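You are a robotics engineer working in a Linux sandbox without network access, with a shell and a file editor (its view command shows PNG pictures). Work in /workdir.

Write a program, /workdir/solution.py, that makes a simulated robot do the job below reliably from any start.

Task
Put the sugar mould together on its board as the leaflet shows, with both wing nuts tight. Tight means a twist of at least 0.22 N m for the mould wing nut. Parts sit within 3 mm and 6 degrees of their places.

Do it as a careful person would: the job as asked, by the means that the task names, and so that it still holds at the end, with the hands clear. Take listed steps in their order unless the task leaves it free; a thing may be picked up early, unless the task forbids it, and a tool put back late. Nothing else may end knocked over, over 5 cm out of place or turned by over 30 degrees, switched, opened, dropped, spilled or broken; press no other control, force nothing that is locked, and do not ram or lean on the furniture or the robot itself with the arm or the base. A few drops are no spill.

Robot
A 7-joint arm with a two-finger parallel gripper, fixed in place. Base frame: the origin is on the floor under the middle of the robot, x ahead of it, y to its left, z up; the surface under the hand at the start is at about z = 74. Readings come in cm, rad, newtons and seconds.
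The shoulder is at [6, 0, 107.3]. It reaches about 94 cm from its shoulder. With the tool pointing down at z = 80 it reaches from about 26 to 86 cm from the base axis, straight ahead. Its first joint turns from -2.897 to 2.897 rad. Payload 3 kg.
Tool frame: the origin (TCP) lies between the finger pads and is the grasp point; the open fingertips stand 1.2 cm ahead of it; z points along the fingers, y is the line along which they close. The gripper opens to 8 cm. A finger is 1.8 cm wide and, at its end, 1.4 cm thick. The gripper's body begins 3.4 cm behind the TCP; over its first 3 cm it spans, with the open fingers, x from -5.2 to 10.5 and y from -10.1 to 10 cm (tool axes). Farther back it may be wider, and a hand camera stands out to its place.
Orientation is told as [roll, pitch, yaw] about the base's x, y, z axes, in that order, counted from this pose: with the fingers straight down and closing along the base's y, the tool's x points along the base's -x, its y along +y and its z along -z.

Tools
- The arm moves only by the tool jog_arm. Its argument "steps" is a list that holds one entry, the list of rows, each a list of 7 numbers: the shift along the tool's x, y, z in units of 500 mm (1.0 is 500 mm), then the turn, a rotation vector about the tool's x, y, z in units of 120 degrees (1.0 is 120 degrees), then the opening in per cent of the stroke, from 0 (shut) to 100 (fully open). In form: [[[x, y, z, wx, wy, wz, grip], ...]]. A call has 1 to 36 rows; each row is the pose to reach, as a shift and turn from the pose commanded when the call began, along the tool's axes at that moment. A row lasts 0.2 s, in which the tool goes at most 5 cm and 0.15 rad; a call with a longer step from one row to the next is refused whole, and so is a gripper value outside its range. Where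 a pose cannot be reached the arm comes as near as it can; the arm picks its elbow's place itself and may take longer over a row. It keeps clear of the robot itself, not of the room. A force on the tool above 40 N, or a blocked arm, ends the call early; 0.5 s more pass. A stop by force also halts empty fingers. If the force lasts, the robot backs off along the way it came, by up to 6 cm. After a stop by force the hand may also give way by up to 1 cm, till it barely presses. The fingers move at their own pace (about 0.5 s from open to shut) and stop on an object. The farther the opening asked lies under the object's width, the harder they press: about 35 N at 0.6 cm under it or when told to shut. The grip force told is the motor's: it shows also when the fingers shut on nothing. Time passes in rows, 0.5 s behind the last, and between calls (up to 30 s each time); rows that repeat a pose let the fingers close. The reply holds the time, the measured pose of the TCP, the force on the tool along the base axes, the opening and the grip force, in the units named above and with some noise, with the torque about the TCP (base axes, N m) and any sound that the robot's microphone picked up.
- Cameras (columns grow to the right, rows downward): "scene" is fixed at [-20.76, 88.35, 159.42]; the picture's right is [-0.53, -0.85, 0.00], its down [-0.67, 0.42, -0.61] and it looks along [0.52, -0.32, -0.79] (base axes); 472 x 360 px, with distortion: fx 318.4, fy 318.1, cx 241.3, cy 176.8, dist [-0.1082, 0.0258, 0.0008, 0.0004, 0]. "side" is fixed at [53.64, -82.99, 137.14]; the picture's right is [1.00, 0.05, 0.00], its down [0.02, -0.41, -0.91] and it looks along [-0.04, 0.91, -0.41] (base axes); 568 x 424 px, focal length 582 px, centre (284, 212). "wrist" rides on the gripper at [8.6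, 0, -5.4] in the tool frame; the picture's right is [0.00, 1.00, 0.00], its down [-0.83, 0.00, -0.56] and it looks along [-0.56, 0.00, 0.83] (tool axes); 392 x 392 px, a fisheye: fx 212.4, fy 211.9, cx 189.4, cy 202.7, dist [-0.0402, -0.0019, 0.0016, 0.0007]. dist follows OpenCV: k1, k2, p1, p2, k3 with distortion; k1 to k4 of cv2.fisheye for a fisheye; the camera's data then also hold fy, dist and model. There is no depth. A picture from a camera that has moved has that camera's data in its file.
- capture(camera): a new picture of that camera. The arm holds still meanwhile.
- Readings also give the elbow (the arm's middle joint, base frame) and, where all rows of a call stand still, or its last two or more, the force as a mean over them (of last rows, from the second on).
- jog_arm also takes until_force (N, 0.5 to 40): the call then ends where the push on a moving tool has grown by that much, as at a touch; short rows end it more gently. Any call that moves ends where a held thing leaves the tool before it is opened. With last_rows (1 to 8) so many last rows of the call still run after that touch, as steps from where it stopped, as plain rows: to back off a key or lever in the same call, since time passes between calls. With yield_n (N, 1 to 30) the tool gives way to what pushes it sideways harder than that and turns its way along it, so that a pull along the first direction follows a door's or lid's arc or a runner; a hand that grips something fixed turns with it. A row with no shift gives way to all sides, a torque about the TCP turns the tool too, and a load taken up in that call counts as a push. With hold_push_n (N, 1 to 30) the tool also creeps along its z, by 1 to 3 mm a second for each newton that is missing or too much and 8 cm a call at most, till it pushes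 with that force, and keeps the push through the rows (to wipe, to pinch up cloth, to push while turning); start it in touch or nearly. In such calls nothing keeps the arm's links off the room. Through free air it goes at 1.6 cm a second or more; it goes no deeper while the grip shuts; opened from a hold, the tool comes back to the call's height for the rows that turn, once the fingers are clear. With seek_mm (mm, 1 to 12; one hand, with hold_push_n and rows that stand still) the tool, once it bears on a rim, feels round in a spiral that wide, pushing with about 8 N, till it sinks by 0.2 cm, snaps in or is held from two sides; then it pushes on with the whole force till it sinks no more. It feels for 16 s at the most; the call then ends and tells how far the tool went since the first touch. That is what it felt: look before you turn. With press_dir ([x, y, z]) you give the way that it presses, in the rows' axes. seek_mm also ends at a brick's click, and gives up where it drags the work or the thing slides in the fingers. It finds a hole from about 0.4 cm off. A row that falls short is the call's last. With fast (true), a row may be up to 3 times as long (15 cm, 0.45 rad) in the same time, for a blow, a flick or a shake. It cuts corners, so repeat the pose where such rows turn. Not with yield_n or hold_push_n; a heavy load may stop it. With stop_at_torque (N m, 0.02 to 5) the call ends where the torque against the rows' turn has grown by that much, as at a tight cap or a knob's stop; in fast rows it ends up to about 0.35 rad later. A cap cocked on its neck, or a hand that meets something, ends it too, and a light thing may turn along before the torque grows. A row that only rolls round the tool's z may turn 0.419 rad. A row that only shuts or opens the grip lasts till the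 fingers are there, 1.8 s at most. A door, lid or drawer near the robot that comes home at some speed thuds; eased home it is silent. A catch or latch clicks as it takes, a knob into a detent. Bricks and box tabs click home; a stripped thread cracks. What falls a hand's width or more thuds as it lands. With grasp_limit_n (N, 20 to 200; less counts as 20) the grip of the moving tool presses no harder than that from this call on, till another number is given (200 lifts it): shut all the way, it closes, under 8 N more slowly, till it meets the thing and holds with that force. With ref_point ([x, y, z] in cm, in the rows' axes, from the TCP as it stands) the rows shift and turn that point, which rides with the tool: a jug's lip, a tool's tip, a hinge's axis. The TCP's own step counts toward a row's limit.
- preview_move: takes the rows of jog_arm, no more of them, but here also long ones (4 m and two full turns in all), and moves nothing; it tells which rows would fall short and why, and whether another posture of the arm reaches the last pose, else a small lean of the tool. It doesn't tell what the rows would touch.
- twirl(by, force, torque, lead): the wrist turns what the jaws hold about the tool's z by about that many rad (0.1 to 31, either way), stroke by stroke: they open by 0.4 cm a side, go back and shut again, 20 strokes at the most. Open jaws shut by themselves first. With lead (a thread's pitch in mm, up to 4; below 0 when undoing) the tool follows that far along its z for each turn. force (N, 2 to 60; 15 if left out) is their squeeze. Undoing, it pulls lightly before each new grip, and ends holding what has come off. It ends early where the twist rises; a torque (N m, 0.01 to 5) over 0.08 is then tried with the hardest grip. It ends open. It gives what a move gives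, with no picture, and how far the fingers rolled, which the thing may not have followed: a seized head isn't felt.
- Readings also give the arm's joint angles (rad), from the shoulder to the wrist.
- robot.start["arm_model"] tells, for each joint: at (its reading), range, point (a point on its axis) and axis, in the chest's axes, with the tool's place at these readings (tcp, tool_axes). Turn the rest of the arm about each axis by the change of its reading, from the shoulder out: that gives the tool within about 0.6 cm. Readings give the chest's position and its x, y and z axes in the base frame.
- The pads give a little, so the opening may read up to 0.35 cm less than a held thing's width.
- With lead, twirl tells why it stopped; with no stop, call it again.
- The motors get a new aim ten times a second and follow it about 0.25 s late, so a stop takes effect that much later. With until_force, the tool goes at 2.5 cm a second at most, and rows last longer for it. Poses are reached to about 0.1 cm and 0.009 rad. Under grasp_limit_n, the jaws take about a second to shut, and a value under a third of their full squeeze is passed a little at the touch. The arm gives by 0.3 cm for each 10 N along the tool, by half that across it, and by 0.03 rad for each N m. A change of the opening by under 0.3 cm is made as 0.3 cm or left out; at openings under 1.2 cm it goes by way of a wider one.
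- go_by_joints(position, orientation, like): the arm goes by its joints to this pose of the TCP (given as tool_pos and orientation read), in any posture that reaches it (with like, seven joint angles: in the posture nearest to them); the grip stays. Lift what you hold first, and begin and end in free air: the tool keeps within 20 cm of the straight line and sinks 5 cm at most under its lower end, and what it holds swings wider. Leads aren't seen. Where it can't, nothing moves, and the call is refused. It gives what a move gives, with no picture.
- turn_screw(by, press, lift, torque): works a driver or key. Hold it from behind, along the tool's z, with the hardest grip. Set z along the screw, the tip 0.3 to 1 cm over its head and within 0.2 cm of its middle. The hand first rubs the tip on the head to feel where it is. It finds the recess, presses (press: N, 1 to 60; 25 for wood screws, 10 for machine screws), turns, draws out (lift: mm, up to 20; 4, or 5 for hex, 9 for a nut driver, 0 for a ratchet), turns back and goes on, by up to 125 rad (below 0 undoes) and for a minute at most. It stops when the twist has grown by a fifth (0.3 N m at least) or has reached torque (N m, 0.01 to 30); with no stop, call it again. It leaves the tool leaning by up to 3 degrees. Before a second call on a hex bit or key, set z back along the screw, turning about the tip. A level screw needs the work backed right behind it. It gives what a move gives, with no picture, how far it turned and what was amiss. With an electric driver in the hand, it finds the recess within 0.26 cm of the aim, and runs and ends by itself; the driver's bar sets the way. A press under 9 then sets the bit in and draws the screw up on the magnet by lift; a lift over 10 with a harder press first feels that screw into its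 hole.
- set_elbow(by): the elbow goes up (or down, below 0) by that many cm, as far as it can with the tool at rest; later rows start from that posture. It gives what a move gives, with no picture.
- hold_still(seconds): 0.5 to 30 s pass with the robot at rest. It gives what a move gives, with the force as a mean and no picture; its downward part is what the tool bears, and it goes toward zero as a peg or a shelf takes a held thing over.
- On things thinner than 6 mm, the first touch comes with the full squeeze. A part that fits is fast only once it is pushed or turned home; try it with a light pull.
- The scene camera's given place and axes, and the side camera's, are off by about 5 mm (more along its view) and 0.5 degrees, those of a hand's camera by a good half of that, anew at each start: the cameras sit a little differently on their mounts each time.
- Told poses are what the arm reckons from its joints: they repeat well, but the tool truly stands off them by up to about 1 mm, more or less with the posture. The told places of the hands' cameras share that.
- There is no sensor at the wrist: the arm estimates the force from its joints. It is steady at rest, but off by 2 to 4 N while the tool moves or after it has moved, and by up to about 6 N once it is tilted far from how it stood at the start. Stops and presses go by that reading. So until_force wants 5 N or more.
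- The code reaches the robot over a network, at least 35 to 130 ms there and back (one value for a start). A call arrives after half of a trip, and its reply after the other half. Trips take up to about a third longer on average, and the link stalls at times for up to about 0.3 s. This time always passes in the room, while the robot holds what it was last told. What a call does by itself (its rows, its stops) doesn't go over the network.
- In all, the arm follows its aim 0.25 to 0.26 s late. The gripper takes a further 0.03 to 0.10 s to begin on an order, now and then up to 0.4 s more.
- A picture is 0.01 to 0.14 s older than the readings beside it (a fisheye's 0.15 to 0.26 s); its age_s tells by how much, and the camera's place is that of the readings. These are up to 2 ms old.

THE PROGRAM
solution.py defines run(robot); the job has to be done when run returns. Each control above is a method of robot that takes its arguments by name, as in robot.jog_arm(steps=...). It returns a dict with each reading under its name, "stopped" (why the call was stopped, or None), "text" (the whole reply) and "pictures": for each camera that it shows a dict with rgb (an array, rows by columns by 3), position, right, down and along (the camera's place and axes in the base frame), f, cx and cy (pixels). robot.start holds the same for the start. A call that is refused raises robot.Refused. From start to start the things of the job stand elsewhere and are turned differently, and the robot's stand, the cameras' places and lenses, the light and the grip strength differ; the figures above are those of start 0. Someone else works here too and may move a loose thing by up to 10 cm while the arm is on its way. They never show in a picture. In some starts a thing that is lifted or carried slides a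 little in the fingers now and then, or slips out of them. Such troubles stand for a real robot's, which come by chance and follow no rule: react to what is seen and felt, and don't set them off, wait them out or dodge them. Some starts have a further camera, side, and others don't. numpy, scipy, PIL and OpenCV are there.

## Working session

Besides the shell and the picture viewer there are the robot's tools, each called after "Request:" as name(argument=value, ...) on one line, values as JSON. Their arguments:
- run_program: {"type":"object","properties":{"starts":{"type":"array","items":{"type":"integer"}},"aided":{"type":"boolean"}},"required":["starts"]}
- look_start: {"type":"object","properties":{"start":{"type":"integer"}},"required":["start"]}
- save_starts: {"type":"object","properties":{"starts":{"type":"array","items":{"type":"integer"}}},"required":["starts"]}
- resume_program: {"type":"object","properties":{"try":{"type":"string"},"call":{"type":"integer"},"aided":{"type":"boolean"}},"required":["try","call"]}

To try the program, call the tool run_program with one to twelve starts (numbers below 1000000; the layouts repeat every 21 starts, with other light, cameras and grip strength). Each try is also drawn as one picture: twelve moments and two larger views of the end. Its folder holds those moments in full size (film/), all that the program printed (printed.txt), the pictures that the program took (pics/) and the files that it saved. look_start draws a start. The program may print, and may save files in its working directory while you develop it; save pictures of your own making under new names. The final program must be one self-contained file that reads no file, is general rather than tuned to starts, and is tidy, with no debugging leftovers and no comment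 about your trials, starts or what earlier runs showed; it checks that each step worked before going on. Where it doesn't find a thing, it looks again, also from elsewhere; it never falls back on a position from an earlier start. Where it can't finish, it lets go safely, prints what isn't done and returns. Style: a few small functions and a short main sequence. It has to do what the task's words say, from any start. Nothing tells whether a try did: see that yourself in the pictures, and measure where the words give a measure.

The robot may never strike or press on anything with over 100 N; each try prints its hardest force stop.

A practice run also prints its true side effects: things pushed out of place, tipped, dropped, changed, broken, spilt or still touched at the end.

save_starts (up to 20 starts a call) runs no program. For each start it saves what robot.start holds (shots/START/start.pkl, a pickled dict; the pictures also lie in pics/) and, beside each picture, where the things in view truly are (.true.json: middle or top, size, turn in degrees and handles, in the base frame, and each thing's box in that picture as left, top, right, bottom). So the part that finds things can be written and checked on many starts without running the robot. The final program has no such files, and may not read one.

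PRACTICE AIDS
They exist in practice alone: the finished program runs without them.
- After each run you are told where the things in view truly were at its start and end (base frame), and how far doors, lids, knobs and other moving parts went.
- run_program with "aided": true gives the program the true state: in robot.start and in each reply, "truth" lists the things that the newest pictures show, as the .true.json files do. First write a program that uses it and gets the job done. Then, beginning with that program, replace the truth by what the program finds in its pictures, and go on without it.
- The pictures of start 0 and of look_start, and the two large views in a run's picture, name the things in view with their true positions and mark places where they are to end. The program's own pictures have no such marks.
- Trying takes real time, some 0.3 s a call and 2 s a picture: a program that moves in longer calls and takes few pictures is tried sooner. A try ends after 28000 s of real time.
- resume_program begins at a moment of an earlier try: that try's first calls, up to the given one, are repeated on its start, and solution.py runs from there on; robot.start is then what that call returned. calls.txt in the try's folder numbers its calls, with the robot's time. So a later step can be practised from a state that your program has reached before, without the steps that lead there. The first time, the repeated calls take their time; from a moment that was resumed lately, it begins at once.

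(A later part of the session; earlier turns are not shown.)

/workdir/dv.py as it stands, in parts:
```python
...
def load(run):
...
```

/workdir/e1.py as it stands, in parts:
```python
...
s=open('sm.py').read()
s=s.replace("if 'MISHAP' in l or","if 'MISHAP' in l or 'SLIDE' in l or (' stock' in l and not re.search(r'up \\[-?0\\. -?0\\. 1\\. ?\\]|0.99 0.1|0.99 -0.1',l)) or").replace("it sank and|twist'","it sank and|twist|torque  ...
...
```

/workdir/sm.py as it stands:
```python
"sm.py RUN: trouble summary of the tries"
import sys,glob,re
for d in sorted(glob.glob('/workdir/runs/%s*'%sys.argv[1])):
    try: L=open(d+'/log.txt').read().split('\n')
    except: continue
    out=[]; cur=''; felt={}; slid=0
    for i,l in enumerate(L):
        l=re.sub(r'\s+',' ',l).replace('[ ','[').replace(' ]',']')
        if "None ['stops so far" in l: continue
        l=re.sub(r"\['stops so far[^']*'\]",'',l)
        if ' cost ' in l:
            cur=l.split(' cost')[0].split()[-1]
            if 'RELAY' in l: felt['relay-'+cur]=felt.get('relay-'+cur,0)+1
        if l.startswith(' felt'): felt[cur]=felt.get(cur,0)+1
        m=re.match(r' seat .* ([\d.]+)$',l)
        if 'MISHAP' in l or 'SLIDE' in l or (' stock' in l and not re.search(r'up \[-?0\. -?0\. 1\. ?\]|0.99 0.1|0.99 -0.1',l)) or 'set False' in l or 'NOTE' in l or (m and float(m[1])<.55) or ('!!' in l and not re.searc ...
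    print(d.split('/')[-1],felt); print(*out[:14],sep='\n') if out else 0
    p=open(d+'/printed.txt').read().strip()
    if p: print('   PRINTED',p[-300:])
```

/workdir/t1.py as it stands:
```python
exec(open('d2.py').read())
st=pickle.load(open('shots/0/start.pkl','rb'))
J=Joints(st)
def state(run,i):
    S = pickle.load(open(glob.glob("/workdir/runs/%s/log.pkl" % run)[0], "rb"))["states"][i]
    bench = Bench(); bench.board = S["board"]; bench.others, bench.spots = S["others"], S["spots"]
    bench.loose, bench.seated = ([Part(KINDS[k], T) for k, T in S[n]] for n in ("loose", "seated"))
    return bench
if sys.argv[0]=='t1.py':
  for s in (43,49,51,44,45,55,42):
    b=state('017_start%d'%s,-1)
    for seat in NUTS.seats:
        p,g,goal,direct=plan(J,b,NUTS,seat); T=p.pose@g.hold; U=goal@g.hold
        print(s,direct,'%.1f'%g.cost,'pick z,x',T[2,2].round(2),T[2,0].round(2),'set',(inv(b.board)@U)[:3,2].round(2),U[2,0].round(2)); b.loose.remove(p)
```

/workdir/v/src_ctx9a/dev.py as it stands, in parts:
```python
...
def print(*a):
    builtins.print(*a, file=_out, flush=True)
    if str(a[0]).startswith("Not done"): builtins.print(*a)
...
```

```bash
cd /workdir; python sm.py 054 | cut -c1-190 | head -90
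```

```text
054_start115 {'relay-peg': 1, 'block': 1, 'relay-slat': 5}
   11 rail: MISHAP the side rail did not come up 117.0 [61.6 36.13 79.44] 0.0 call 81
   19 rail:  stock side rail [-24.7 -1.34 1.62] up [-0. -0.01 1.]
   185 peg: MISHAP the locking peg would not go in 585.8 [59.07 1.08 85.93] 1.67 call 389
   316 slat: MISHAP the arm was stopped on its way 926.7 [64.43 -13.6 89.89] 0.0 call 601
   317 slat:  stock cross slat [23.13 -3.42 0.35] up [-0. 1. -0.]
   355 slat: MISHAP the fingers missed the wing nut 1135.8 [67.87 -19.27 75.28] 0.34 call 714
   356 slat:  stock cross slat [22.58 -3.46 0.37] up [0. 1. -0.]
   357 slat: cross slat cost 0.0 t 1198.1 SLIDE w 0 0 [0. 1.54 1.44] [-0. -1. 0.] call 769
   361 slat:  stock cross slat [21.11 -6.38 0.4] up [0. 1. -0.]
   369 slat: MISHAP the wing nut is no longer where it was 1340.6 [67.83 -17.17 81.06] 4.18 call 836
   370 slat:  stock cross slat [21.12 -6.37 0.39] up [0. 1. -0.]
   378 slat: cross slat cost 0.0 t 1469.5 SLIDE w 0 0 [0. 1.54 1.44] [-0. -1. 0.] call 916
   381 slat:  !! t=1512.8 stopped in row 5: the force on the tool passed its limit at 40 N (the [] [0.5, 0.4, -0.3] 0.0
   383 slat:  stock cross slat [21.26 -6.26 0.38] up [0. 1. -0.]
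   PRINTED Not done, because the arm was stopped on its way. Still to be fitted: 1 x cross slat, 2 x long comb, 2 x clamp bar, 2 x wing nut.
054_start116 {'relay-peg': 1, 'slat': 3, 'nut': 1, 'relay-nut': 1}
054_start117 {'relay-peg': 3, 'block': 1, 'comb': 2, 'relay-nut': 1}
   103 peg: MISHAP the fingers met something beside the locking peg 465.7 [52.41 2.78 76.33] 2.29 call 283
   264 comb: MISHAP the long comb did not come up 926.9 [-2.25 75.03 80.42] 0.0 call 599
   265 comb:  stock long comb [-47.58 -6.84 1.46] up [-0. -0.01 1.]
   333 bar: MISHAP the clamp bar did not come up 1156.5 [31.29 25.84 78.74] 0.0 call 758
   446 nut: MISHAP the wing nut did not come up 1560.2 [56.19 49.18 81.15] 0.0 call 972
   447 nut:  stock wing nut [12.43 18.96 1.11] up [0.01 -0.01 1.]
054_start118 {'relay-peg': 2, 'comb': 1, 'nut': 1}
   69 peg: MISHAP the arm was stopped on its way 301.6 [8.91 55.56 77.89] 0.0 call 189
   77 peg: MISHAP the arm was stopped on its way 408.6 [7.34 55.32 88.01] 0.0 call 254
   296 comb: MISHAP the long comb did not come up 995.9 [-2.95 74.96 82.29] 0.0 call 624
   297 comb:  stock long comb [-48.89 -7.43 1.41] up [0. 0.01 1.]
054_start119 {'rail': 1, 'relay-peg': 1, 'comb': 1, 'nut': 1}
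   30 rail: MISHAP the side rail is no longer where it was 145.0 [7.06 68.64 82.26] 3.67 call 100
054_start120 {'nut': 1}
   457 nut:  NOTE refused it found no way there; nothing moved [44.51 35.44 94.9] [0.74 0.09 -0. 2.29 -0. 0.75 -0.04]
054_start121 {'relay-rail': 1, 'comb': 1, 'nut': 1}
   26 rail: MISHAP the arm was stopped on its way 193.7 [27.2 53.65 90.62] 0.0 call 114
   63 rail:  stock side rail [-8.02 5.93 6.] up [0.19 0.96 -0.23]
054_start122 {'relay-peg': 1, 'block': 1, 'relay-block': 1, 'slat': 1, 'comb': 4, 'nut': 5, 'relay-nut': 1}
   114 block: MISHAP the end block did not come up 436.3 [58.22 -9.74 82.03] 0.0 call 272
   116 block:  stock end block [25.06 6.68 1.15] up [0. -1. 0.]
   300 comb: MISHAP the long comb would not go in 998.9 [54.11 9.72 82.63] 0.74 call 581
   501 nut:  !! t=1554.8 stopped in row 2: the force on the tool passed its limit at 40 N (the ['the tool went since the first touch: [0.55, -0.31, 0.09]'] [0.0, 2.0, 0.0] 3.9
   509 nut: MISHAP the wing nut would not go in 1573.4 [50.68 -2.44 83.45] 3.9 call 899
   512 nut:  stock wing nut [20.45 30.36 0.79] up [-0.3 0.95 0.02]
054_start123 {'relay-peg': 1, 'block': 3, 'relay-slat': 2, 'comb': 1, 'relay-nut': 2, 'nut': 2}
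   23 rail: MISHAP the arm was stopped on its way 151.3 [24.92 43.91 90.11] 0.0 call 105
   58 rail:  stock side rail [0.34 -8.11 3.98] up [-0. 0.01 1.]
   395 nut:  NOTE refused it found no way there; nothing moved [24.61 60.17 89.22] [1.29 1.05 0.01 0.87 -0.09 1.96 -1.06]
   460 nut: MISHAP the wing nut does not come down tight 1295.9 [25.4 54.38 91.52] 5.4 call 760
   461 nut:  stock wing nut [7.44 15.18 0.85] up [0.01 1. 0.01]
   462 nut:  stock wing nut [-7.06 -4.82 3.4] up [-0.05 -0.02 1.]
   528 nut: MISHAP the wing nut does not come down tight 1484.4 [25.39 54.11 91.48] 5.46 call 875
   529 nut:  stock wing nut [-6.91 -4.44 3.68] up [0.1 -0.02 1.]
   530 nut:  stock wing nut [-11.94 2.05 7.76] up [-0. 0.03 1.]
   553 nut: MISHAP the fingers missed the wing nut 1599.5 [28.22 54.78 83.02] 1.53 call 944
   554 nut:  stock wing nut [-6.56 -4.61 3.41] up [0.03 -0.07 1.]
   555 nut:  stock wing nut [-6.86 -4.72 3.13] up [0.04 0.84 -0.54]
   556 nut: MISHAP no way was found to take the wing nut 1657.2 [4.97 69.97 97.77] 7.95 call 999
   557 nut:  stock wing nut [-6.87 -4.44 3.56] up [0.05 -0.03 1.]
   PRINTED Not done, because no way was found to take the wing nut. Still to be fitted: 2 x wing nut.
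054_start124 {'rail': 1, 'relay-peg': 2, 'slat': 6, 'relay-nut': 1, 'nut': 1}
   338 nut: MISHAP the wing nut is no longer where it was 1091.9 [72.99 24.91 81.25] 5.65 call 657
   339 nut:  stock wing nut [50.65 10.8 0.84] up [-0. 1. 0.02]
   340 nut:  stock wing nut [29.3 23.86 0.83] up [0.31 0.95 0.]
```

```bash
cd /workdir && sed -n '300,560p' runs/054_start115/log.txt | grep -v "check_hold\|locate_mould" | cut -c1-200 | head -120; ls -la --time-style=full-iso runs/054_start1*/log.txt
```

```text
    #119 take SLAT 0.76 [ 0.03 -0.    0.01] [ 1  0 -3]
    down -0.07 [ 0.05  0.04 -0.07  3.87  0.32 -0.99]
    #122 inspect SLAT 0.83 [-0.02  0.04 -0.  ] [-1  0  1]
    seat [-0.02  0.04 -0.   -0.63  0.29  0.75] 0.00 0.97 0.83
cross slat cost 0.3 t 908.2 direct w 0.79 2.3 [0.  0.  2.5] [ 0.  0. -1.] call 591
    #123 approach SLAT 0.85 [0.09 0.03 0.04] [ 0 -1 -6]
    reached [ 0.03 -0.04  0.07] [-0.4, 0.4, 1.2]
    #124 take SLAT 0.80 [0.03 0.   0.01] [ 3  0 -1]
    !! t=926.7 the held thing left the tool; the commanded pose is now the measured o ['heard: thud', 'stopped: the held thing left the tool; the commanded pose is now the measured one'] [0.1, 2.7, -0
MISHAP the arm was stopped on its way 926.7 [ 64.43 -13.6   89.89] 0.0 call 601
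    stock cross slat [23.13 -3.42  0.35] up [-0.  1. -0.]
    stock cross slat [ 26.47 -10.28   1.72] up [ 0. -0.  1.]
    stock cross slat [29.82 25.08  1.32] up [-0. -0.  1.]
cross slat cost 0.3 t 985.1 direct w 0.79 2.3 [0.  0.  2.5] [ 0.  0. -1.] call 656
    #139 approach SLAT 0.85 [ 0.07  0.02 -0.  ] [0 0 0]
    reached [ 0.04 -0.01  0.05] [-0.7, 0.3, 2.2]
    #140 take SLAT 0.81 [0.02 0.   0.  ] [1 0 0]
    down 0.00 [ 0.06 -0.01  0.    0.93 -1.   -3.73]
    #144 inspect SLAT 0.78 [-0.03 -0.    0.  ] [0 0 2]
    seat [-0.03 -0.    0.   -0.27  0.33  2.19] 0.00 0.97 0.78
cross slat cost 1.8 t 1058.1 direct w 0.79 2.3 [-1.   0.   2.8] [ 0.56  0.   -0.83] call 687
    #145 approach SLAT 0.92 [-0.02  0.09  0.03] [1 1 0]
    reached [-0.02  0.01 -0.04] [0.8, 0.3, -0.7]
    #146 take SLAT 0.36 [ 0.01 -0.   -0.  ] [0 0 0]
    down 0.10 [-0.05 -0.01  0.1  -2.9   0.93 -2.55]
    #149 inspect SLAT 0.90 [-0.04 -0.   -0.  ] [ 0  1 -4]
    seat [-0.04 -0.   -0.   -0.21  0.53 -3.73] 0.00 0.74 0.90
cross slat cost 0.8 t 1095.6 RELAY w 4.0 5.4 [-0.1   0.4   1.66] [ 0.25 -0.97 -0.02] call 708
    #150 approach NUT 0.68 [ 0.12  0.04 -0.12] [  27 -105    2]
    !! t=1134.0 stopped in row 21: the force on the tool changed by as much as was ask [] [-0.5, 0.6, 1.7] 5.44
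    reached [0.02 0.01 0.01] [-0.5, 0.6, 1.7]
MISHAP the fingers missed the wing nut 1135.8 [ 67.87 -19.27  75.28] 0.34 call 714
    stock cross slat [22.58 -3.46  0.37] up [ 0.  1. -0.]
cross slat cost 0.0 t 1198.1 SLIDE w 0 0 [0.   1.54 1.44] [-0. -1.  0.] call 769
    #165 approach SLAT 0.71 [-0.02 -0.03  0.03] [2 5 1]
    !! t=1242.8 stopped in row 8: the force on the tool changed by as much as was aske [] [-0.1, -0.8, 1.9] 0.0
    slid [4.4, -0.7, 5.3] [-5.3   2.45  0.09] [-5.49  2.43  0.03]
    stock cross slat [21.11 -6.38  0.4 ] up [ 0.  1. -0.]
cross slat cost 1.3 t 1302.5 RELAY w 1.45 4.2 [0.02 0.68 0.7 ] [-0.02 -1.    0.  ] call 831
    #179 approach NUT 0.20 [ 0.09 -0.01 -0.02] [-10 -29   4]
    #179 approach NUT 0.25 [ 0.   -0.01 -0.03] [-5 -9  6]
    #179 approach NUT 0.12 [-0.13  0.03 -0.01] [ 4 48  0]
    #179 approach NUT 0.24 [ 0.03 -0.21 -0.32] [-11  17 -23]
    #179 approach NUT 0.24 [-0.32 -0.33 -0.31] [-57  68 -37]
    #179 approach NUT 0.19 [ 0.15 -0.28 -0.33] [-16   4  -1]
MISHAP the wing nut is no longer where it was 1340.6 [ 67.83 -17.17  81.06] 4.18 call 836
    stock cross slat [21.12 -6.37  0.39] up [ 0.  1. -0.]
cross slat cost 2.6 t 1401.1 RELAY w 2.6 4.4 [ 2.5 -0.   2.1] [ 0.  0. -1.] call 892
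    #194 approach BAR 0.91 [-0.    0.03  0.1 ] [ 1 -1 -6]
    reached [0.05 0.   0.04] [0.7, 1.3, 0.0]
    #195 take BAR 0.45 [-0.01 -0.04 -0.01] [1 0 0]
    !! t=1465.5 stopped in row 9: the force on the tool changed by as much as was aske [] [0.6, 0.5, 0.9] 2.58
cross slat cost 0.0 t 1469.5 SLIDE w 0 0 [0.   1.54 1.44] [-0. -1.  0.] call 916
    #197 approach SLAT 0.81 [-0.03 -0.03 -0.01] [-1 -4  2]
    !! t=1511.3 stopped in row 8: the force on the tool changed by as much as was aske [] [-0.5, 1.3, 1.7] 0.0
    !! t=1512.8 stopped in row 5: the force on the tool passed its limit at 40 N (the  [] [0.5, 0.4, -0.3] 0.0
    slid [0.5, 0.4, -0.3] [ 0.58 -0.65  0.12] [ 3.54 -4.81  0.03]
    stock cross slat [21.26 -6.26  0.38] up [ 0.  1. -0.]
cross slat cost 1.3 t 1572.6 RELAY w 1.45 4.2 [-0.01  0.76  0.7 ] [ 0.01 -1.   -0.  ] call 976
    #211 approach NUT 0.22 [-0.05 -0.02  0.02] [-13  24   1]
    #211 approach NUT 0.25 [-0.07 -0.05 -0.02] [-32  42  -1]
    #211 approach NUT 0.14 [ 0.06 -0.02 -0.  ] [11 40 -1]
    #211 approach NUT 0.21 [-0.03 -0.17 -0.29] [ -4  23 -20]
    #211 approach NUT 0.17 [-0.11 -0.19 -0.25] [-10  15 -10]
    #211 approach NUT 0.17 [ 0.03 -0.2  -0.31] [-12   3   0]
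    reached [0.01 0.03 0.02] [0.4, 0.2, 0.5]
    #212 take NUT 0.26 [-0.03 -0.08 -0.05] [-19   8  -3]
    !! t=1628.7 stopped in row 6: the force on the tool changed by as much as was aske [] [0.5, -0.1, 1.6] 1.6
cross slat cost 0.0 t 1632.7 SLIDE w 0 0 [0.   1.54 1.44] [-0. -1.  0.] call 994
    #214 approach SLAT 0.77 [-0.04 -0.04 -0.01] [-1 -1  2]
    !! t=1677.4 stopped in row 8: the force on the tool changed by as much as was aske [] [-0.3, 0.7, 0.9] 0.0
    !! t=1678.9 stopped in row 5: the force on the tool passed its limit at 40 N (the  [] [-1.3, 2.1, 1.5] 0.0
    slid [-1.3, 2.1, 1.5] [ 0.5  -0.71  0.12] [ 3.52 -4.83  0.04]
    stock cross slat [21.4  -6.12  0.41] up [ 0.  1. -0.]
cross slat cost 0.0 t 1739.3 SLIDE w 0 0 [0.   1.54 1.44] [-0. -1.  0.] call 1055
    #228 approach SLAT 0.80 [-0.03 -0.04 -0.05] [-1 -2  2]
    !! t=1781.4 stopped in row 7: the force on the tool changed by as much as was aske [] [-0.5, 0.5, 1.7] 0.0
    !! t=1783.3 stopped in row 7: the force on the tool passed its limit at 40 N (the  [] [-1.0, 2.5, 1.7] 0.0
    slid [-1.0, 2.5, 1.7] [ 0.9  -1.29  0.13] [ 3.53 -4.78  0.04]
    stock cross slat [21.61 -5.87  0.37] up [ 0.  1. -0.]
cross slat cost 0.0 t 1845.7 SLIDE w 0 0 [0.   1.54 1.44] [-0. -1.  0.] call 1115
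    #242 approach SLAT 0.84 [-0.07 -0.    0.01] [0 5 2]
    !! t=1888.0 stopped in row 8: the force on the tool changed by as much as was aske [] [-0.8, 0.0, 2.3] 0.0
    !! t=1889.1 stopped in row 3: the force on the tool passed its limit at 40 N (the  [] [-0.1, 0.2, -0.1] 0.0
    slid [-0.1, 0.2, -0.1] [ 0.23 -0.12  0.12] [ 3.47 -4.86  0.  ]
    stock cross slat [21.67 -5.77  0.38] up [ 0.  1. -0.]
cross slat cost 0.0 t 1949.0 SLIDE w 0 0 [0.   1.54 1.44] [-0. -1.  0.] call 1175
    #256 approach SLAT 0.80 [ 0.01 -0.02 -0.02] [-1  0  0]
    !! t=1991.4 stopped in row 8: the force on the tool changed by as much as was aske [] [1.1, -0.3, 0.7] 0.0
    !! t=1993.5 stopped in row 8: the force on the tool passed its limit at 40 N (the  [] [0.3, 0.5, 2.0] 0.0
    slid [0.3, 0.5, 2.0] [ 1.02 -1.55  0.12] [ 3.55 -4.82  0.02]
    stock cross slat [22.13 -5.3   0.41] up [ 0.  1. -0.]
cross slat cost 0.0 t 2050.1 SLIDE w 0 0 [0.   1.54 1.44] [-0. -1.  0.] call 1235
    #270 approach SLAT 0.82 [-0.04 -0.06  0.01] [-2  1  1]
    !! t=2092.3 stopped in row 7: the force on the tool changed by as much as was aske [] [-1.2, -0.2, 2.6] 0.0
    slid [-0.9, 0.5, -0.7] [ 3.47 -4.84 -0.21] [ 3.49 -4.86  0.06]
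    stock cross slat [22.77 -4.73  0.38] up [ 0.  1. -0.]
cross slat cost 0.0 t 2155.8 SLIDE w 0 0 [0.   1.54 1.44] [-0. -1.  0.] call 1295
    #284 approach SLAT 0.71 [ 0.   -0.04  0.05] [2 4 0]
    !! t=2200.5 stopped in row 8: the force on the tool changed by as much as was aske [] [-0.3, -1.0, 1.1] 0.0
    !! t=2202.6 stopped in row 8: the force on the tool passed its limit at 40 N (the  [] [-0.4, -0.6, -0.7] 0.0
    slid [-0.4, -0.6, -0.7] [ 1.87 -0.83  0.09] [ 9.09 -4.23  0.04]
    stock cross slat [22.92 -4.39  0.38] up [ 0.  1. -0.]
cross slat cost 0.0 t 2259.8 SLIDE w 0 0 [0.   1.54 1.44] [-0. -1.  0.] call 1356
    #298 approach SLAT 0.64 [ 0.02 -0.08  0.03] [2 4 0]
    #298 approach SLAT 0.38 [-0.05 -0.09  0.04] [1 4 0]
    #298 approach SLAT 0.38 [-0.11 -0.09  0.03] [1 5 0]
    #298 approach SLAT 0.35 [ 0.01 -0.07  0.04] [1 2 0]
    #298 approach SLAT 0.31 [-0.09 -0.08  0.01] [1 5 0]
    #298 approach SLAT 0.37 [-0.29 -0.05  0.03] [ 1  2 -1]
    #298 approach SLAT 0.34 [ 0.33 -0.05 -0.02] [1 7 1]
    #298 approach SLAT 0.30 [ 0.46 -0.08  0.05] [1 3 0]
    #298 approach SLAT 0.33 [-0.57 -0.05 -0.03] [1 7 0]
    #298 approach SLAT 0.18 [ 0.   -0.05  0.04] [ 0  3 -1]
    #298 approach SLAT 0.21 [-0.02 -0.04 -0.05] [1 9 0]
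    #298 approach SLAT 0.20 [ 0.07 -0.04  0.04] [0 3 0]
    #298 approach SLAT 0.05 [0.03 0.   0.08] [0 5 0]
    !! t=2305.1 stopped in row 8: the force on the tool changed by as much as was aske [] [0.0, -0.2, 0.9] 0.0
    !! t=2306.6 stopped in row 5: the force on the tool passed its limit at 40 N (the  [] [0.0, 0.1, 0.5] 0.0
    slid [0.0, 0.1, 0.5] [ 0.84 -0.44  0.11] [ 9.1  -4.23  0.08]
-rw-r--r-- 1 agent agent 42075 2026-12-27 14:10:47.406119574 +0000 runs/054_start115/log.txt
-rw-r--r-- 1 agent agent 26307 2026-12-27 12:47:13.486760974 +0000 runs/054_start116/log.txt
-rw-r--r-- 1 agent agent 32036 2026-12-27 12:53:58.746775786 +0000 runs/054_start117/log.txt
-rw-r--r-- 1 agent agent 29975 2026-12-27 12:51:19.538769967 +0000 runs/054_start118/log.txt
-rw-r--r-- 1 agent agent 27859 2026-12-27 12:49:44.410766490 +0000 runs/054_start119/log.txt
-rw-r--r-- 1 agent agent 30280 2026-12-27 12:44:18.355276386 +0000 runs/054_start120/log.txt
-rw-r--r-- 1 agent agent 31316 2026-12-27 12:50:37.026768413 +0000 runs/054_start121/log.txt
-rw-r--r-- 1 agent agent 39771 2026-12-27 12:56:46.022781900 +0000 runs/054_start122/log.txt
-rw-r--r-- 1 agent agent 36897 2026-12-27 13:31:56.222859026 +0000 runs/054_start123/log.txt
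-rw-r--r-- 1 agent agent 29232 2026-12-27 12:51:26.506770222 +0000 runs/054_start124/log.txt
```

View /workdir/runs/054_start115/film.png

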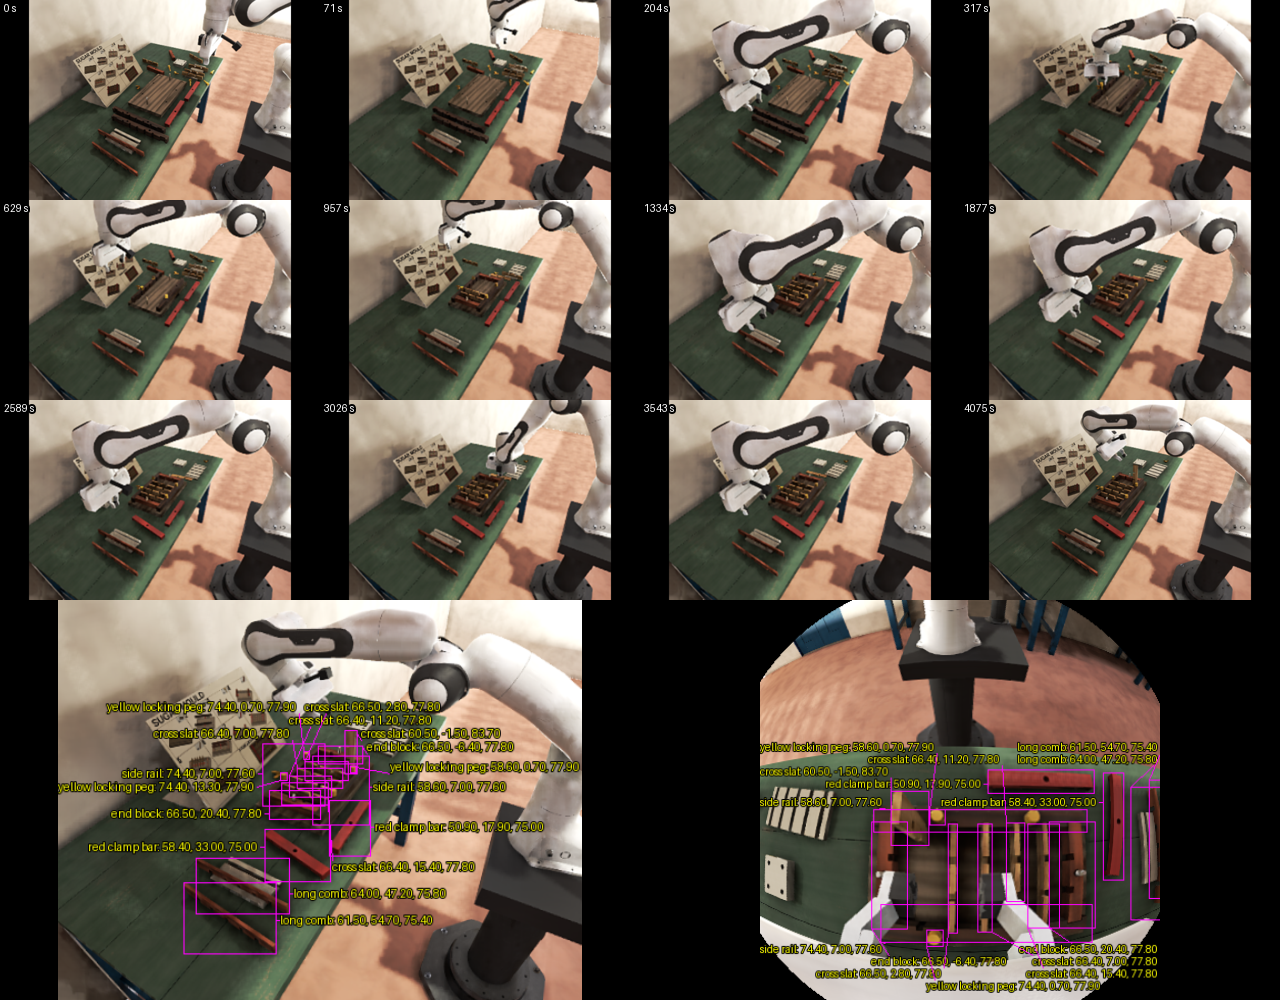

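```bash
cd /workdir && awk '/t 2259.8/{f=1} f' runs/054_start115/log.txt | grep -v "check_hold\|locate_mould\|approach" | cut -c1-200 | tail -62; cat t5.py; cat t12.py
```

```text
    slid [0.5, 0.7, 1.4] [ 4.42 -2.18  0.09] [ 9.03 -4.37  0.05]
    stock cross slat [23.71 -2.42  0.35] up [ 0.  1. -0.]
cross slat cost 0.0 t 3090.3 SLIDE w 0 0 [-0.    1.54  1.44] [-0. -1.  0.] call 1838
    !! t=3135.0 stopped in row 8: the force on the tool changed by as much as was aske [] [-0.1, -0.3, 2.2] 0.0
    slid [-1.6, 1.0, -2.0] [ 8.98 -4.44 -0.18] [ 8.99 -4.41  0.01]
    stock cross slat [24.49 -0.67  0.36] up [ 0.  1. -0.]
cross slat cost 0.0 t 3198.0 SLIDE w 0 0 [-0.    1.54  1.44] [-0. -1.  0.] call 1899
    !! t=3242.3 stopped in row 8: the force on the tool changed by as much as was aske [] [0.1, 0.0, 0.8] 0.0
    !! t=3243.4 stopped in row 3: the force on the tool passed its limit at 40 N (the  [] [0.3, 0.0, -1.1] 0.0
    slid [0.3, 0.0, -1.1] [0.17 0.02 0.16] [ 8.9  -4.6   0.04]
    stock cross slat [24.51 -0.56  0.38] up [ 0.  1. -0.]
cross slat cost 0.0 t 3303.3 SLIDE w 0 0 [0.   1.54 1.44] [-0. -1.  0.] call 1960
    !! t=3347.8 stopped in row 8: the force on the tool changed by as much as was aske [] [0.1, -0.6, 0.1] 0.0
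    !! t=3349.0 stopped in row 4: the force on the tool passed its limit at 40 N (the  [] [0.0, -0.3, -0.1] 0.0
    slid [0.0, -0.3, -0.1] [ 0.43 -0.1   0.14] [ 8.92 -4.56  0.05]
    stock cross slat [24.52 -0.53  0.36] up [ 0.  1. -0.]
cross slat cost 0.0 t 3407.0 SLIDE w 0 0 [-0.    1.54  1.44] [-0. -1.  0.] call 2021
    !! t=3451.0 stopped in row 8: the force on the tool changed by as much as was aske [] [-0.6, -0.6, 1.2] 0.0
    !! t=3454.7 stopped in row 16: the force on the tool passed its limit at 40 N (the [] [0.5, 0.5, 1.2] 0.0
    slid [0.5, 0.5, 1.2] [ 4.33 -2.33  0.12] [ 5.35 -2.76  0.04]
    stock cross slat [25.14  0.84  0.37] up [ 0.  1. -0.]
MISHAP the cross slat could not be taken the right way 3512.8 [63.25 45.85 97.5 ] 7.99 call 2082
    stock cross slat [25.11  0.82  0.32] up [ 0.  1. -0.]
cross slat cost 0.0 t 3600.5 SLIDE w 0 0 [0.   1.54 1.44] [-0. -1.  0.] call 2137
    !! t=3644.9 stopped in row 9: the force on the tool changed by as much as was aske [] [0.6, -0.9, 1.7] 0.0
    !! t=3646.9 stopped in row 8: the force on the tool passed its limit at 40 N (the  [] [0.2, -0.5, -0.7] 0.0
    slid [0.2, -0.5, -0.7] [ 1.56 -0.95  0.14] [ 5.28 -2.84  0.04]
    stock cross slat [25.38  1.32  0.35] up [ 0.  1. -0.]
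cross slat cost 1.5 t 3700.6 RELAY w 2.8 4.3 [4.  0.9 1.4] [ 0. -1.  0.] call 2198
    !! t=3741.0 stopped in row 21: the force on the tool changed by as much as was ask [] [-2.6, 0.6, 5.0] 4.28
    reached [ 0.   -0.02 -0.04] [-2.6, 0.6, 5.0]
    #495 take SLAT 0.87 [-0.05 -0.   -0.  ] [ 1 -1  1]
    down -0.04 [-0.04  0.07  0.    1.2   1.59  8.75]
cross slat cost 1.8 t 3772.6 direct w 0.79 2.3 [ 1.  -0.   2.8] [-0.56  0.   -0.83] call 2225
    NOTE refused it found no way there; nothing moved [ 67.31  -1.58 100.93] [-0.02  1.18 -0.    0.39 -0.02  2.53 -0.03]
    NOTE refused it found no way there; nothing moved [ 67.31  -1.58 100.93] [-0.02  1.18 -0.    0.39 -0.02  2.53 -0.03]
    NOTE refused it found no way there; nothing moved [ 67.31  -1.58 100.93] [-0.02  1.18 -0.    0.39 -0.02  2.53 -0.03]
    NOTE refused it found no way there; nothing moved [ 67.31  -1.58 100.93] [-0.02  1.18 -0.    0.39 -0.02  2.53 -0.03]
    NOTE refused it found no way there; nothing moved [ 67.31  -1.58 100.93] [-0.02  1.18 -0.    0.39 -0.02  2.53 -0.03]
MISHAP the arm was stopped on its way 3783.2 [ 64.85  -1.58 100.18] 2.35 call 2231
    stock cross slat [ 8.45 -5.99  9.76] up [ 1.  0. -0.]
cross slat cost 1.8 t 3842.5 direct w 0.79 2.3 [ 1.  -0.   2.8] [-0.56  0.   -0.83] call 2286
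    NOTE refused it found no way there; nothing moved [67.34 -1.59 94.92] [-0.02  1.28 -0.    0.37 -0.02  2.46 -0.02]
    NOTE refused it found no way there; nothing moved [67.34 -1.59 94.92] [-0.02  1.28 -0.    0.37 -0.02  2.46 -0.02]
    NOTE refused it found no way there; nothing moved [67.34 -1.59 94.92] [-0.02  1.28 -0.    0.37 -0.02  2.46 -0.02]
    NOTE refused it found no way there; nothing moved [67.34 -1.59 94.92] [-0.02  1.28 -0.    0.37 -0.02  2.46 -0.02]
MISHAP the arm was stopped on its way 3878.8 [67.11  3.44 94.56] 2.31 call 2291
    stock cross slat [ 8.43 -5.98  9.76] up [ 1.  0. -0.]
cross slat cost 1.8 t 3939.1 direct w 0.79 2.3 [ 1.  -0.   2.8] [-0.56  0.   -0.83] call 2346
    NOTE refused it found no way there; nothing moved [67.36 -1.5  94.9 ] [-0.01  1.28 -0.    0.37 -0.02  2.46 -0.03]
    NOTE refused it found no way there; nothing moved [67.36 -1.5  94.9 ] [-0.01  1.28 -0.    0.37 -0.02  2.46 -0.03]
    NOTE refused it found no way there; nothing moved [67.36 -1.5  94.9 ] [-0.01  1.28 -0.    0.37 -0.02  2.46 -0.03]
    NOTE refused it found no way there; nothing moved [67.36 -1.5  94.9 ] [-0.01  1.28 -0.    0.37 -0.02  2.46 -0.03]
MISHAP the arm was stopped on its way 3975.7 [66.91  3.37 94.61] 2.35 call 2351
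    stock cross slat [ 8.44 -5.98  9.77] up [ 1.  0. -0.]
cross slat cost 1.8 t 4034.3 direct w 0.79 2.3 [ 1.  -0.   2.8] [-0.56  0.   -0.83] call 2406
    NOTE refused it found no way there; nothing moved [67.36 -1.58 94.92] [-0.02  1.28 -0.    0.37 -0.02  2.46 -0.01]
    NOTE refused it found no way there; nothing moved [67.36 -1.58 94.92] [-0.02  1.28 -0.    0.37 -0.02  2.46 -0.01]
    NOTE refused it found no way there; nothing moved [67.36 -1.58 94.92] [-0.02  1.28 -0.    0.37 -0.02  2.46 -0.01]
    NOTE refused it found no way there; nothing moved [67.36 -1.58 94.92] [-0.02  1.28 -0.    0.37 -0.02  2.46 -0.01]
MISHAP the arm was stopped on its way 4071.0 [66.97  3.23 94.65] 2.24 call 2411
Not done, because the arm was stopped on its way. Still to be fitted: 1 x cross slat, 2 x long comb, 2 x clamp bar, 2 x wing nut.
exec(open('t1.py').read())
def plot(b,marks=(),out=None,k=5):
    im=np.full((70*k,140*k,3),40,np.uint8); Bi=inv(b.board)
    def dots(P,c):
        for x,y,z in apply(Bi,P): 
            u,v=int((x+70)*k),int((42-y)*k)
            if 0<=u<140*k and 0<=v<70*k: im[v:v+2,u:u+2]=c
    dots(b.spots,(0,80,0)); dots(b.obstacles(),(170,170,170))
    for p in b.loose: dots(p.cloud,(255,255,0) if p.kind.round else (255,120,60))
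    for r in (30,80): dots(np.array([(6+r*np.cos(a),r*np.sin(a),74) for a in np.arange(0,6.3,.02)]),(80,80,255))
    for P in marks: dots(P,(0,255,255))
    return im
def where(b,p): return '%s uv %s r %.0f yaw-rel %.0f'%(p.kind.name,apply(inv(b.board),p.pose[:3,3]).round(1),norm(p.pose[:2,3]-SHOULDER[:2]),np.degrees(wrap(np.arctan2(*(-p.pose[1::-1,2] if p.kind.turns>2 else p.pose[1::-1,0]))-bearing(p.pose[:3,3]))))
if sys.argv[0]=='t5.py':
  ims=[]
  for r in sys.argv[1:]:
    r,i=r.split(':'); b=state(r,int(i)); ims.append(plot(b)); print(r,*[where(b,p) for p in b.loose if p.kind.round],sep='\n  ')
  sheet(ims,2,labels=sys.argv[1:])
"t12.py RUN:time ... : offline plan from the logged state nearest after that time"
exec(open('t1.py').read())
def trace(*a): pass
for a in sys.argv[1:]:
    r,t=a.split(':'); SS=pickle.load(open(glob.glob("runs/%s/log.pkl"%r)[0],"rb"))["states"]; i=min(range(len(SS)),key=lambda i:abs(SS[i]['t']-float(t))); b=state(r,i)
    kind=[k for k in KINDS if b.vacant(k)][0]; t0=time.time()
    try:
        p,g,goal,direct=plan(J,b,kind,b.vacant(kind)[0]); T=p.pose@g.hold; U=goal@g.hold
        print(a,i,kind.name,'direct' if direct else 'relay' if g.width else 'SLIDE','cost %.1f w %.1f'%(g.cost,g.width),'at',apply(inv(b.board),p.pose[:3,3]).round(1),'r %.0f'%norm(p.pose[:2,3]-SHOULDER[:2]),'pick z',T[:3,2].round(2),'set',U[:3,3].round(1),U[:3,2].round(2),'%.1fs'%(time.time()-t0))
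    except Mishap as e: print(a,i,e,[(apply(inv(b.board),p.pose[:3,3]).round(1),'r %.0f'%norm(p.pose[:2,3]-SHOULDER[:2])) for p in b.loose if p.kind is kind])
```

```bash
cd /workdir && cat t1.py; python - <<'E'
import pickle
S=pickle.load(open('runs/054_start115/log.pkl','rb'))['states']
print([(i,s['t']) for i,s in enumerate(S)])
E
```

```text
exec(open('d2.py').read())
st=pickle.load(open('shots/0/start.pkl','rb'))
J=Joints(st)
def state(run,i):
    S = pickle.load(open(glob.glob("/workdir/runs/%s/log.pkl" % run)[0], "rb"))["states"][i]
    bench = Bench(); bench.board = S["board"]; bench.others, bench.spots = S["others"], S["spots"]
    bench.loose, bench.seated = ([Part(KINDS[k], T) for k, T in S[n]] for n in ("loose", "seated"))
    return bench
if sys.argv[0]=='t1.py':
  for s in (43,49,51,44,45,55,42):
    b=state('017_start%d'%s,-1)
    for seat in NUTS.seats:
        p,g,goal,direct=plan(J,b,NUTS,seat); T=p.pose@g.hold; U=goal@g.hold
        print(s,direct,'%.1f'%g.cost,'pick z,x',T[2,2].round(2),T[2,0].round(2),'set',(inv(b.board)@U)[:3,2].round(2),U[2,0].round(2)); b.loose.remove(p)
[(0, 86.0), (1, 172.2), (2, 238.1), (3, 283.2), (4, 333.9), (5, 388.0), (6, 438.2), (7, 489.9), (8, 666.2), (9, 750.2), (10, 788.7), (11, 833.4), (12, 874.0), (13, 908.2), (14, 985.1), (15, 1058.1), (16, 1095.6), (17, 1198.1), (18, 1302.5), (19, 1401.1), (20, 1469.5), (21, 1572.6), (22, 1632.7), (23, 1739.3), (24, 1845.7), (25, 1949.0), (26, 2050.1), (27, 2155.8), (28, 2259.8), (29, 2452.4), (30, 2557.5), (31, 2662.1), (32, 2771.2), (33, 2876.4), (34, 2982.2), (35, 3090.3), (36, 3198.0), (37, 3303.3), (38, 3407.0), (39, 3600.5), (40, 3700.6), (41, 3772.6), (42, 3842.5), (43, 3939.1), (44, 4034.3)]
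```

```bash
cd /workdir && python t5.py 054_start115:16 054_start115:22 054_start115:40 054_start115:41; cat d2.py | head -30
```

```text
054_start115
  wing nut uv [ 0.1 14.2  0.8] r 75 yaw-rel -137
  wing nut uv [24.8  2.   0.8] r 65 yaw-rel 88
054_start115
  wing nut uv [ 0.1 14.2  0.8] r 75 yaw-rel -137
  wing nut uv [ 52.3 -11.7   0.7] r 66 yaw-rel 180
054_start115
  wing nut uv [ 0.1 14.2  0.8] r 75 yaw-rel -136
  wing nut uv [ 51.9 -12.7   0.8] r 65 yaw-rel -162
054_start115
  wing nut uv [ 0.1 14.2  0.8] r 75 yaw-rel -136
  wing nut uv [ 51.9 -12.7   0.8] r 65 yaw-rel -162
import pickle,glob,json,time,os,sys
for f in sorted(glob.glob('/workdir/src/p[0-9]*.py')): exec(compile(open(f).read(),f,'exec'))
np.set_printoptions(precision=3,suppress=True,linewidth=200)
from dv import sheet,gam,truth,load
def views(P,mount=np.eye(4)):
    out=[]
    for p in P:
        v=View(p,p.get('width',8.0),mount); v.name=p['name']; v.pic=p; out.append(v)
    return out
def crop(v,c,w,n=500,h=None,items=(),g=.7):
    h=h or w; C=v.camera; c=np.asarray(c,float); d=unit(c-C[:3,3]); r=-C[:3,0]; r=unit(r-d*(r@d)); dn=np.cross(d,r); m=int(n*h/w)
    A,B=np.meshgrid(np.linspace(-w/2,w/2,n),np.linspace(-h/2,h/2,m))
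    im=gam(v.sample(v.project(c+A[...,None]*r+B[...,None]*dn),v.rgb,cv2.INTER_CUBIC).clip(0,255),g)
    for sh,T in items:
        q=apply(T,sh.points[outline(v,sh,T,[])])-C[:3,3]; q=q*(norm(c-C[:3,3])/(q@d))[:,None]
        for x,y in zip((q@r/w+.5)*(n-1),(q@dn/h+.5)*(m-1)):
            if abs(x)<5000 and abs(y)<5000: cv2.circle(im,(int(x*16),int(y*16)),14,(0,255,255),-1,cv2.LINE_AA,4)
    return im
def six(T): return np.r_[T[:3,3],Rotation.from_matrix(T[:3,:3]).as_euler('xyz')]
def dims(shape,sets,sym=(0,1),perview=.03,minn=8,lens=False):
    "sets: list of (T,views,others). linear solve for mirrored plane offsets"
    keys={}; blocks=[]
    def key(p,n):
        q=p.copy(); m=n.copy()
        for a in sym:
            if q[a]<0 or (abs(q[a])<1e-6 and m[a]<0): q[a]*=-1; m[a]*=-1
        k=int(np.argmax(abs(m)))
        if abs(m[k])>.9999: return [(f'{"xyz"[k]}={q[k]:.2f}',m[k])]
        return None
    R=[];n0=0
```

View /workdir/v/a.jpg

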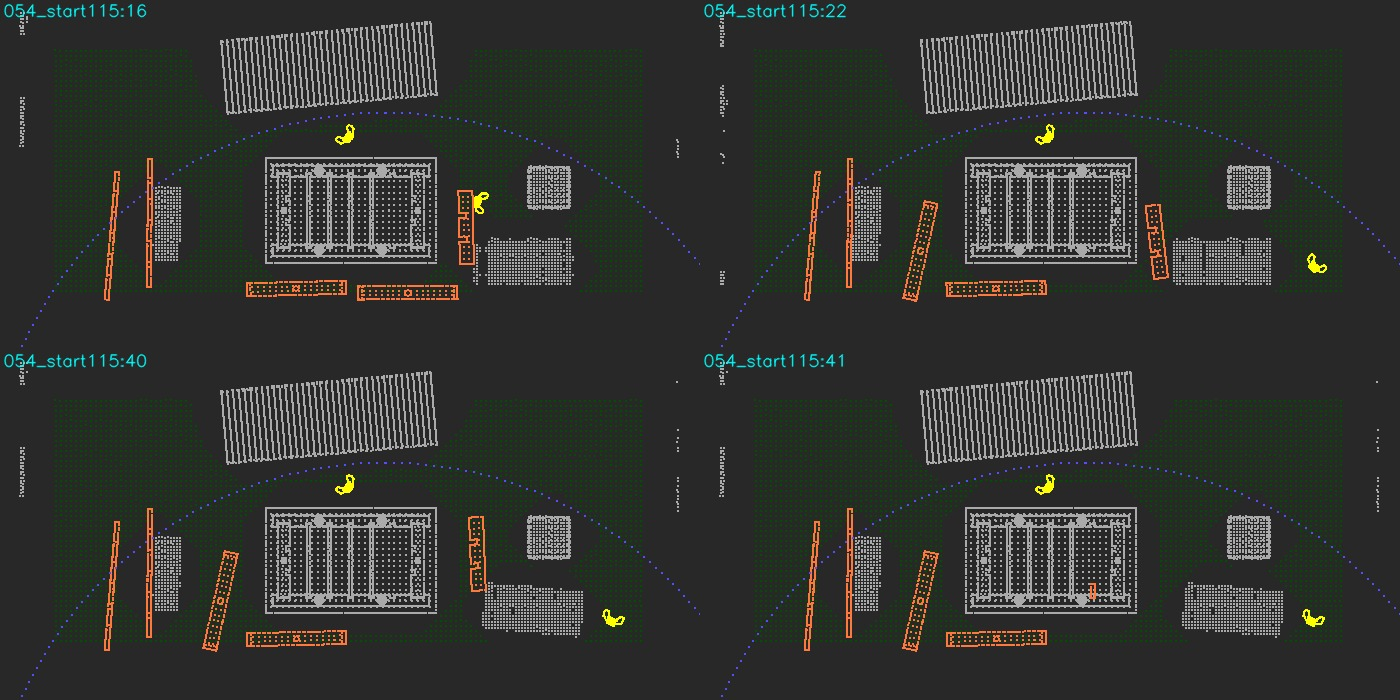

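```bash
cd /workdir && awk '/wing nut cost/{f=1} f' runs/054_start123/log.txt | grep -v "locate_mould" | cut -c1-230 | head -170 | awk '!/check_hold/ || ++n%4==0'
```

```text
wing nut cost 0.6 t 1138.0 RELAY w 4.1 5.5 [-0.01  0.72  1.69] [-0.04 -0.98  0.17] call 692
    #145 approach NUT 0.68 [0.05 0.01 0.09] [  3  -1 -14]
    reached [-0.03 -0.02  0.01] [0.6, 0.7, 0.0]
    #146 take NUT 0.60 [-0.01  0.08 -0.04] [-13  21   2]
wing nut cost 0.3 t 1197.2 direct w 4.1 5.6 [0.05 0.44 1.44] [ 0.16 -0.76 -0.62] call 709
    #148 approach NUT 0.70 [ 0.04  0.04 -0.12] [ 40 -46 -67]
    reached [-0.03  0.05  0.06] [-0.1, 2.5, -0.5]
    #149 take NUT 0.60 [-0.08  0.01  0.06] [-37  17   2]
    !! t=1219.3 None ['out of reach, approached as far as the arm can: row 12 (row 12: the arm is stretched; short by 1.0 cm and 0.0 rad)'] [0.8, 1.1, -1.5] 3.96
    NOTE refused it found no way there; nothing moved [24.61 60.17 89.22] [ 1.29  1.05  0.01  0.87 -0.09  1.96 -1.06]
    #150 check_hold NUT 0.65 [-0.01  0.08  0.02] [73 11 30]
    #151 check_hold NUT 0.39 [-0.02 -0.12 -0.02] [45  4  3]
    #151 check_hold NUT 0.42 [0.18 0.14 0.04] [-12  15 -14]
    #151 check_hold NUT 0.22 [0.07 0.13 0.01] [23  2  5]
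    #152 check_hold NUT 0.33 [-0.   -0.14 -0.01] [26  4 10]
    #152 check_hold NUT 0.37 [0.05 0.08 0.02] [16  1 27]
    #152 check_hold NUT 0.41 [ 0.02 -0.17 -0.  ] [-30   3  21]
    #153 check_hold NUT 0.34 [ 0.03  0.04 -0.01] [ 69   7 -18]
    #153 check_hold NUT 0.53 [-0. -0.  0.] [0 0 0]
    !! t=1253.9 stopped in row 9: the force on the tool changed by as much as was aske [] [0.0, 0.6, -0.9] 3.93
    down 0.34 [ 0.01  0.02  0.34 -1.39 -4.86 -3.03]
    !! t=1271.0 None ['the tool went since the first touch: [-0.11, 0.24, -0.2]'] [-0.8, 2.7, 3.1] 3.93
    felt 0.37 [ -0.15   0.33   0.37  79.57 -43.12  28.81]
    !! t=1280.9 stopped in row 2: the held thing left the tool; the commanded pose is  ['the tool went since the first touch: [-0.24, -0.26, -0.46]'] [-2.0, 0.0, -2.4] 0.78
    #155 check_hold NUT 0.25 [-0.02  0.03  0.01] [ 5 -1  1]
    #155 check_hold NUT 0.31 [-0.08  0.   -0.03] [ 14 -24   8]
    #155 check_hold NUT 0.35 [-0.07 -0.01  0.01] [-88 -22   4]
    felt 0.04 [  -0.03    0.45    0.04 -140.4   -56.58  115.03]
    #156 inspect NUT 0.34 [-0.    0.    0.04] [ 0  0 16]
    #156 inspect NUT 0.19 [-0.    0.   -0.01] [ 0  0 33]
    #156 inspect NUT 0.34 [-0.    0.    0.04] [ 0  0 16]
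    nut 0.84 0.34
MISHAP the wing nut does not come down tight 1295.9 [25.4  54.38 91.52] 5.4 call 760
    stock wing nut [ 7.44 15.18  0.85] up [0.01 1.   0.01]
    stock wing nut [-7.06 -4.82  3.4 ] up [-0.05 -0.02  1.  ]
wing nut cost 2.0 t 1359.3 RELAY w 1.45 4.2 [0.1  0.75 0.7 ] [ 0.35 -0.94  0.  ] call 816
    #171 approach NUT 0.72 [-0.13 -0.    0.01] [-3 16 22]
    reached [0.01 0.02 0.03] [0.8, 1.0, 0.3]
    #172 take NUT 0.50 [ 0.02 -0.07 -0.04] [32 45 -5]
    #173 check_hold NUT 0.58 [-0.04  0.03 -0.05] [33 14 -6]
    !! t=1417.6 stopped in row 9: the force on the tool changed by as much as was aske [] [0.4, 0.3, 0.0] 1.53
wing nut cost 0.3 t 1421.5 direct w 4.1 5.6 [-0.05  0.44  1.44] [-0.16 -0.76 -0.62] call 833
    #174 approach NUT 0.67 [ 0.04  0.07 -0.09] [  2  87 -70]
    reached [-0.01 -0.   -0.03] [-0.1, -0.5, -0.5]
    #175 take NUT 0.42 [-0.    0.14  0.02] [  4 -13   3]
    #176 check_hold NUT 0.40 [-0.08  0.    0.04] [ 42 -27  13]
    #176 check_hold NUT 0.38 [0.08 0.04 0.  ] [-79  25   0]
    #176 check_hold NUT 0.35 [ 0.02  0.05 -0.01] [-36  -4  25]
    #177 check_hold NUT 0.51 [-0.06 -0.01  0.02] [ 27 -19  31]
    #177 check_hold NUT 0.57 [ 0.14  0.08 -0.01] [-38  15 -13]
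    #178 check_hold NUT 0.35 [0.07 0.01 0.  ] [141   5 -18]
    #178 check_hold NUT 0.34 [ 0.11  0.02 -0.01] [-80  32  18]
    #178 check_hold NUT 0.44 [ 0.1  -0.01 -0.02] [-14  19 -25]
    #179 check_hold NUT 0.43 [-0.01 -0.    0.03] [ 77 -41  15]
    #179 check_hold NUT 0.41 [ 0.13  0.17 -0.02] [23 22 14]
    #179 check_hold NUT 0.29 [-0.06  0.    0.02] [-38  -8  21]
    down -0.12 [ 0.    0.01 -0.12 -1.13 -3.68  3.85]
    #180 inspect NUT 0.48 [-0.   -0.    0.02] [ 0  0 -5]
    #180 inspect NUT 0.35 [0.   0.   0.02] [ 0  0 -4]
    #180 inspect NUT 0.48 [-0.    0.    0.02] [ 0  0 -5]
    nut 0.82 0.48
MISHAP the wing nut does not come down tight 1484.4 [25.39 54.11 91.48] 5.46 call 875
    stock wing nut [-6.91 -4.44  3.68] up [ 0.1  -0.02  1.  ]
    stock wing nut [-11.94   2.05   7.76] up [-0.    0.03  1.  ]
wing nut cost 0.3 t 1542.9 direct w 4.1 5.6 [-0.05 -0.02  1.85] [ 0.24 -0.07 -0.97] call 930
    #195 approach NUT 0.32 [-0.04 -0.12  0.01] [-4  4  8]
    #195 approach NUT 0.33 [ 0.03 -0.18  0.01] [-18   0  27]
    #195 approach NUT 0.42 [-0.14 -0.11  0.01] [-8  3 33]
    #195 approach NUT 0.34 [ 0.03 -0.17  0.12] [  1 -29 -25]
    #195 approach NUT 0.29 [ 0.06 -0.16  0.11] [-2 -3 22]
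    #195 approach NUT 0.29 [-0.07 -0.12  0.1 ] [12 10 19]
wing nut cost 0.3 t 1578.0 direct w 4.1 5.6 [-0.05 -0.03  1.85] [ 0.24 -0.07 -0.97] call 934
    #196 approach NUT 0.32 [0.18 0.   0.  ] [-9 -5 -2]
    #196 approach NUT 0.39 [ 0.13 -0.02  0.  ] [ -4 -17   7]
    #196 approach NUT 0.43 [ 0.1  -0.05  0.  ] [-23  -7 -36]
    #196 approach NUT 0.35 [ 0.09 -0.08  0.04] [-12 -31 -36]
    #196 approach NUT 0.29 [ 0.18 -0.04  0.04] [ -4 -15   9]
    #196 approach NUT 0.32 [ 0.11 -0.14  0.05] [-35 -62 -71]
wing nut cost 0.3 t 1585.4 direct w 4.1 5.6 [-0.05 -0.03  1.85] [ 0.24 -0.07 -0.97] call 938
    #197 approach NUT 0.48 [-0.02 -0.03  0.  ] [ -6 -13 -16]
    #197 approach NUT 0.35 [ 0.08 -0.15  0.  ] [0 9 6]
    #197 approach NUT 0.38 [-0.07 -0.01  0.  ] [-19  26  41]
    #197 approach NUT 0.23 [ 0.01 -0.08  0.05] [  2 -18 -15]
    #197 approach NUT 0.30 [ 0.09 -0.08  0.04] [ 9  4 25]
    #197 approach NUT 0.28 [-0.05 -0.06  0.05] [6 4 9]
    reached [0.04 0.03 0.01] [0.7, 0.6, 0.1]
MISHAP the fingers missed the wing nut 1599.5 [28.22 54.78 83.02] 1.53 call 944
    stock wing nut [-6.56 -4.61  3.41] up [ 0.03 -0.07  1.  ]
    stock wing nut [-6.86 -4.72  3.13] up [ 0.04  0.84 -0.54]
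MISHAP no way was found to take the wing nut 1657.2 [ 4.97 69.97 97.77] 7.95 call 999
    stock wing nut [-6.87 -4.44  3.56] up [ 0.05 -0.03  1.  ]
    stock wing nut [-9.15  4.93  3.03] up [ 0.02  0.79 -0.61]
MISHAP no way was found to take the wing nut 1745.9 [-3.26 71.47 97.79] 7.95 call 1054
    stock wing nut [-7.   -4.41  3.01] up [-0.    0.87 -0.49]
    stock wing nut [-6.29 -4.99  6.33] up [ 0.06 -0.02  1.  ]
MISHAP no way was found to take the wing nut 1832.8 [ 0.48 72.11 97.71] 7.95 call 1109
    stock wing nut [-6.77 -4.45  3.48] up [-0.09  0.04  1.  ]
```

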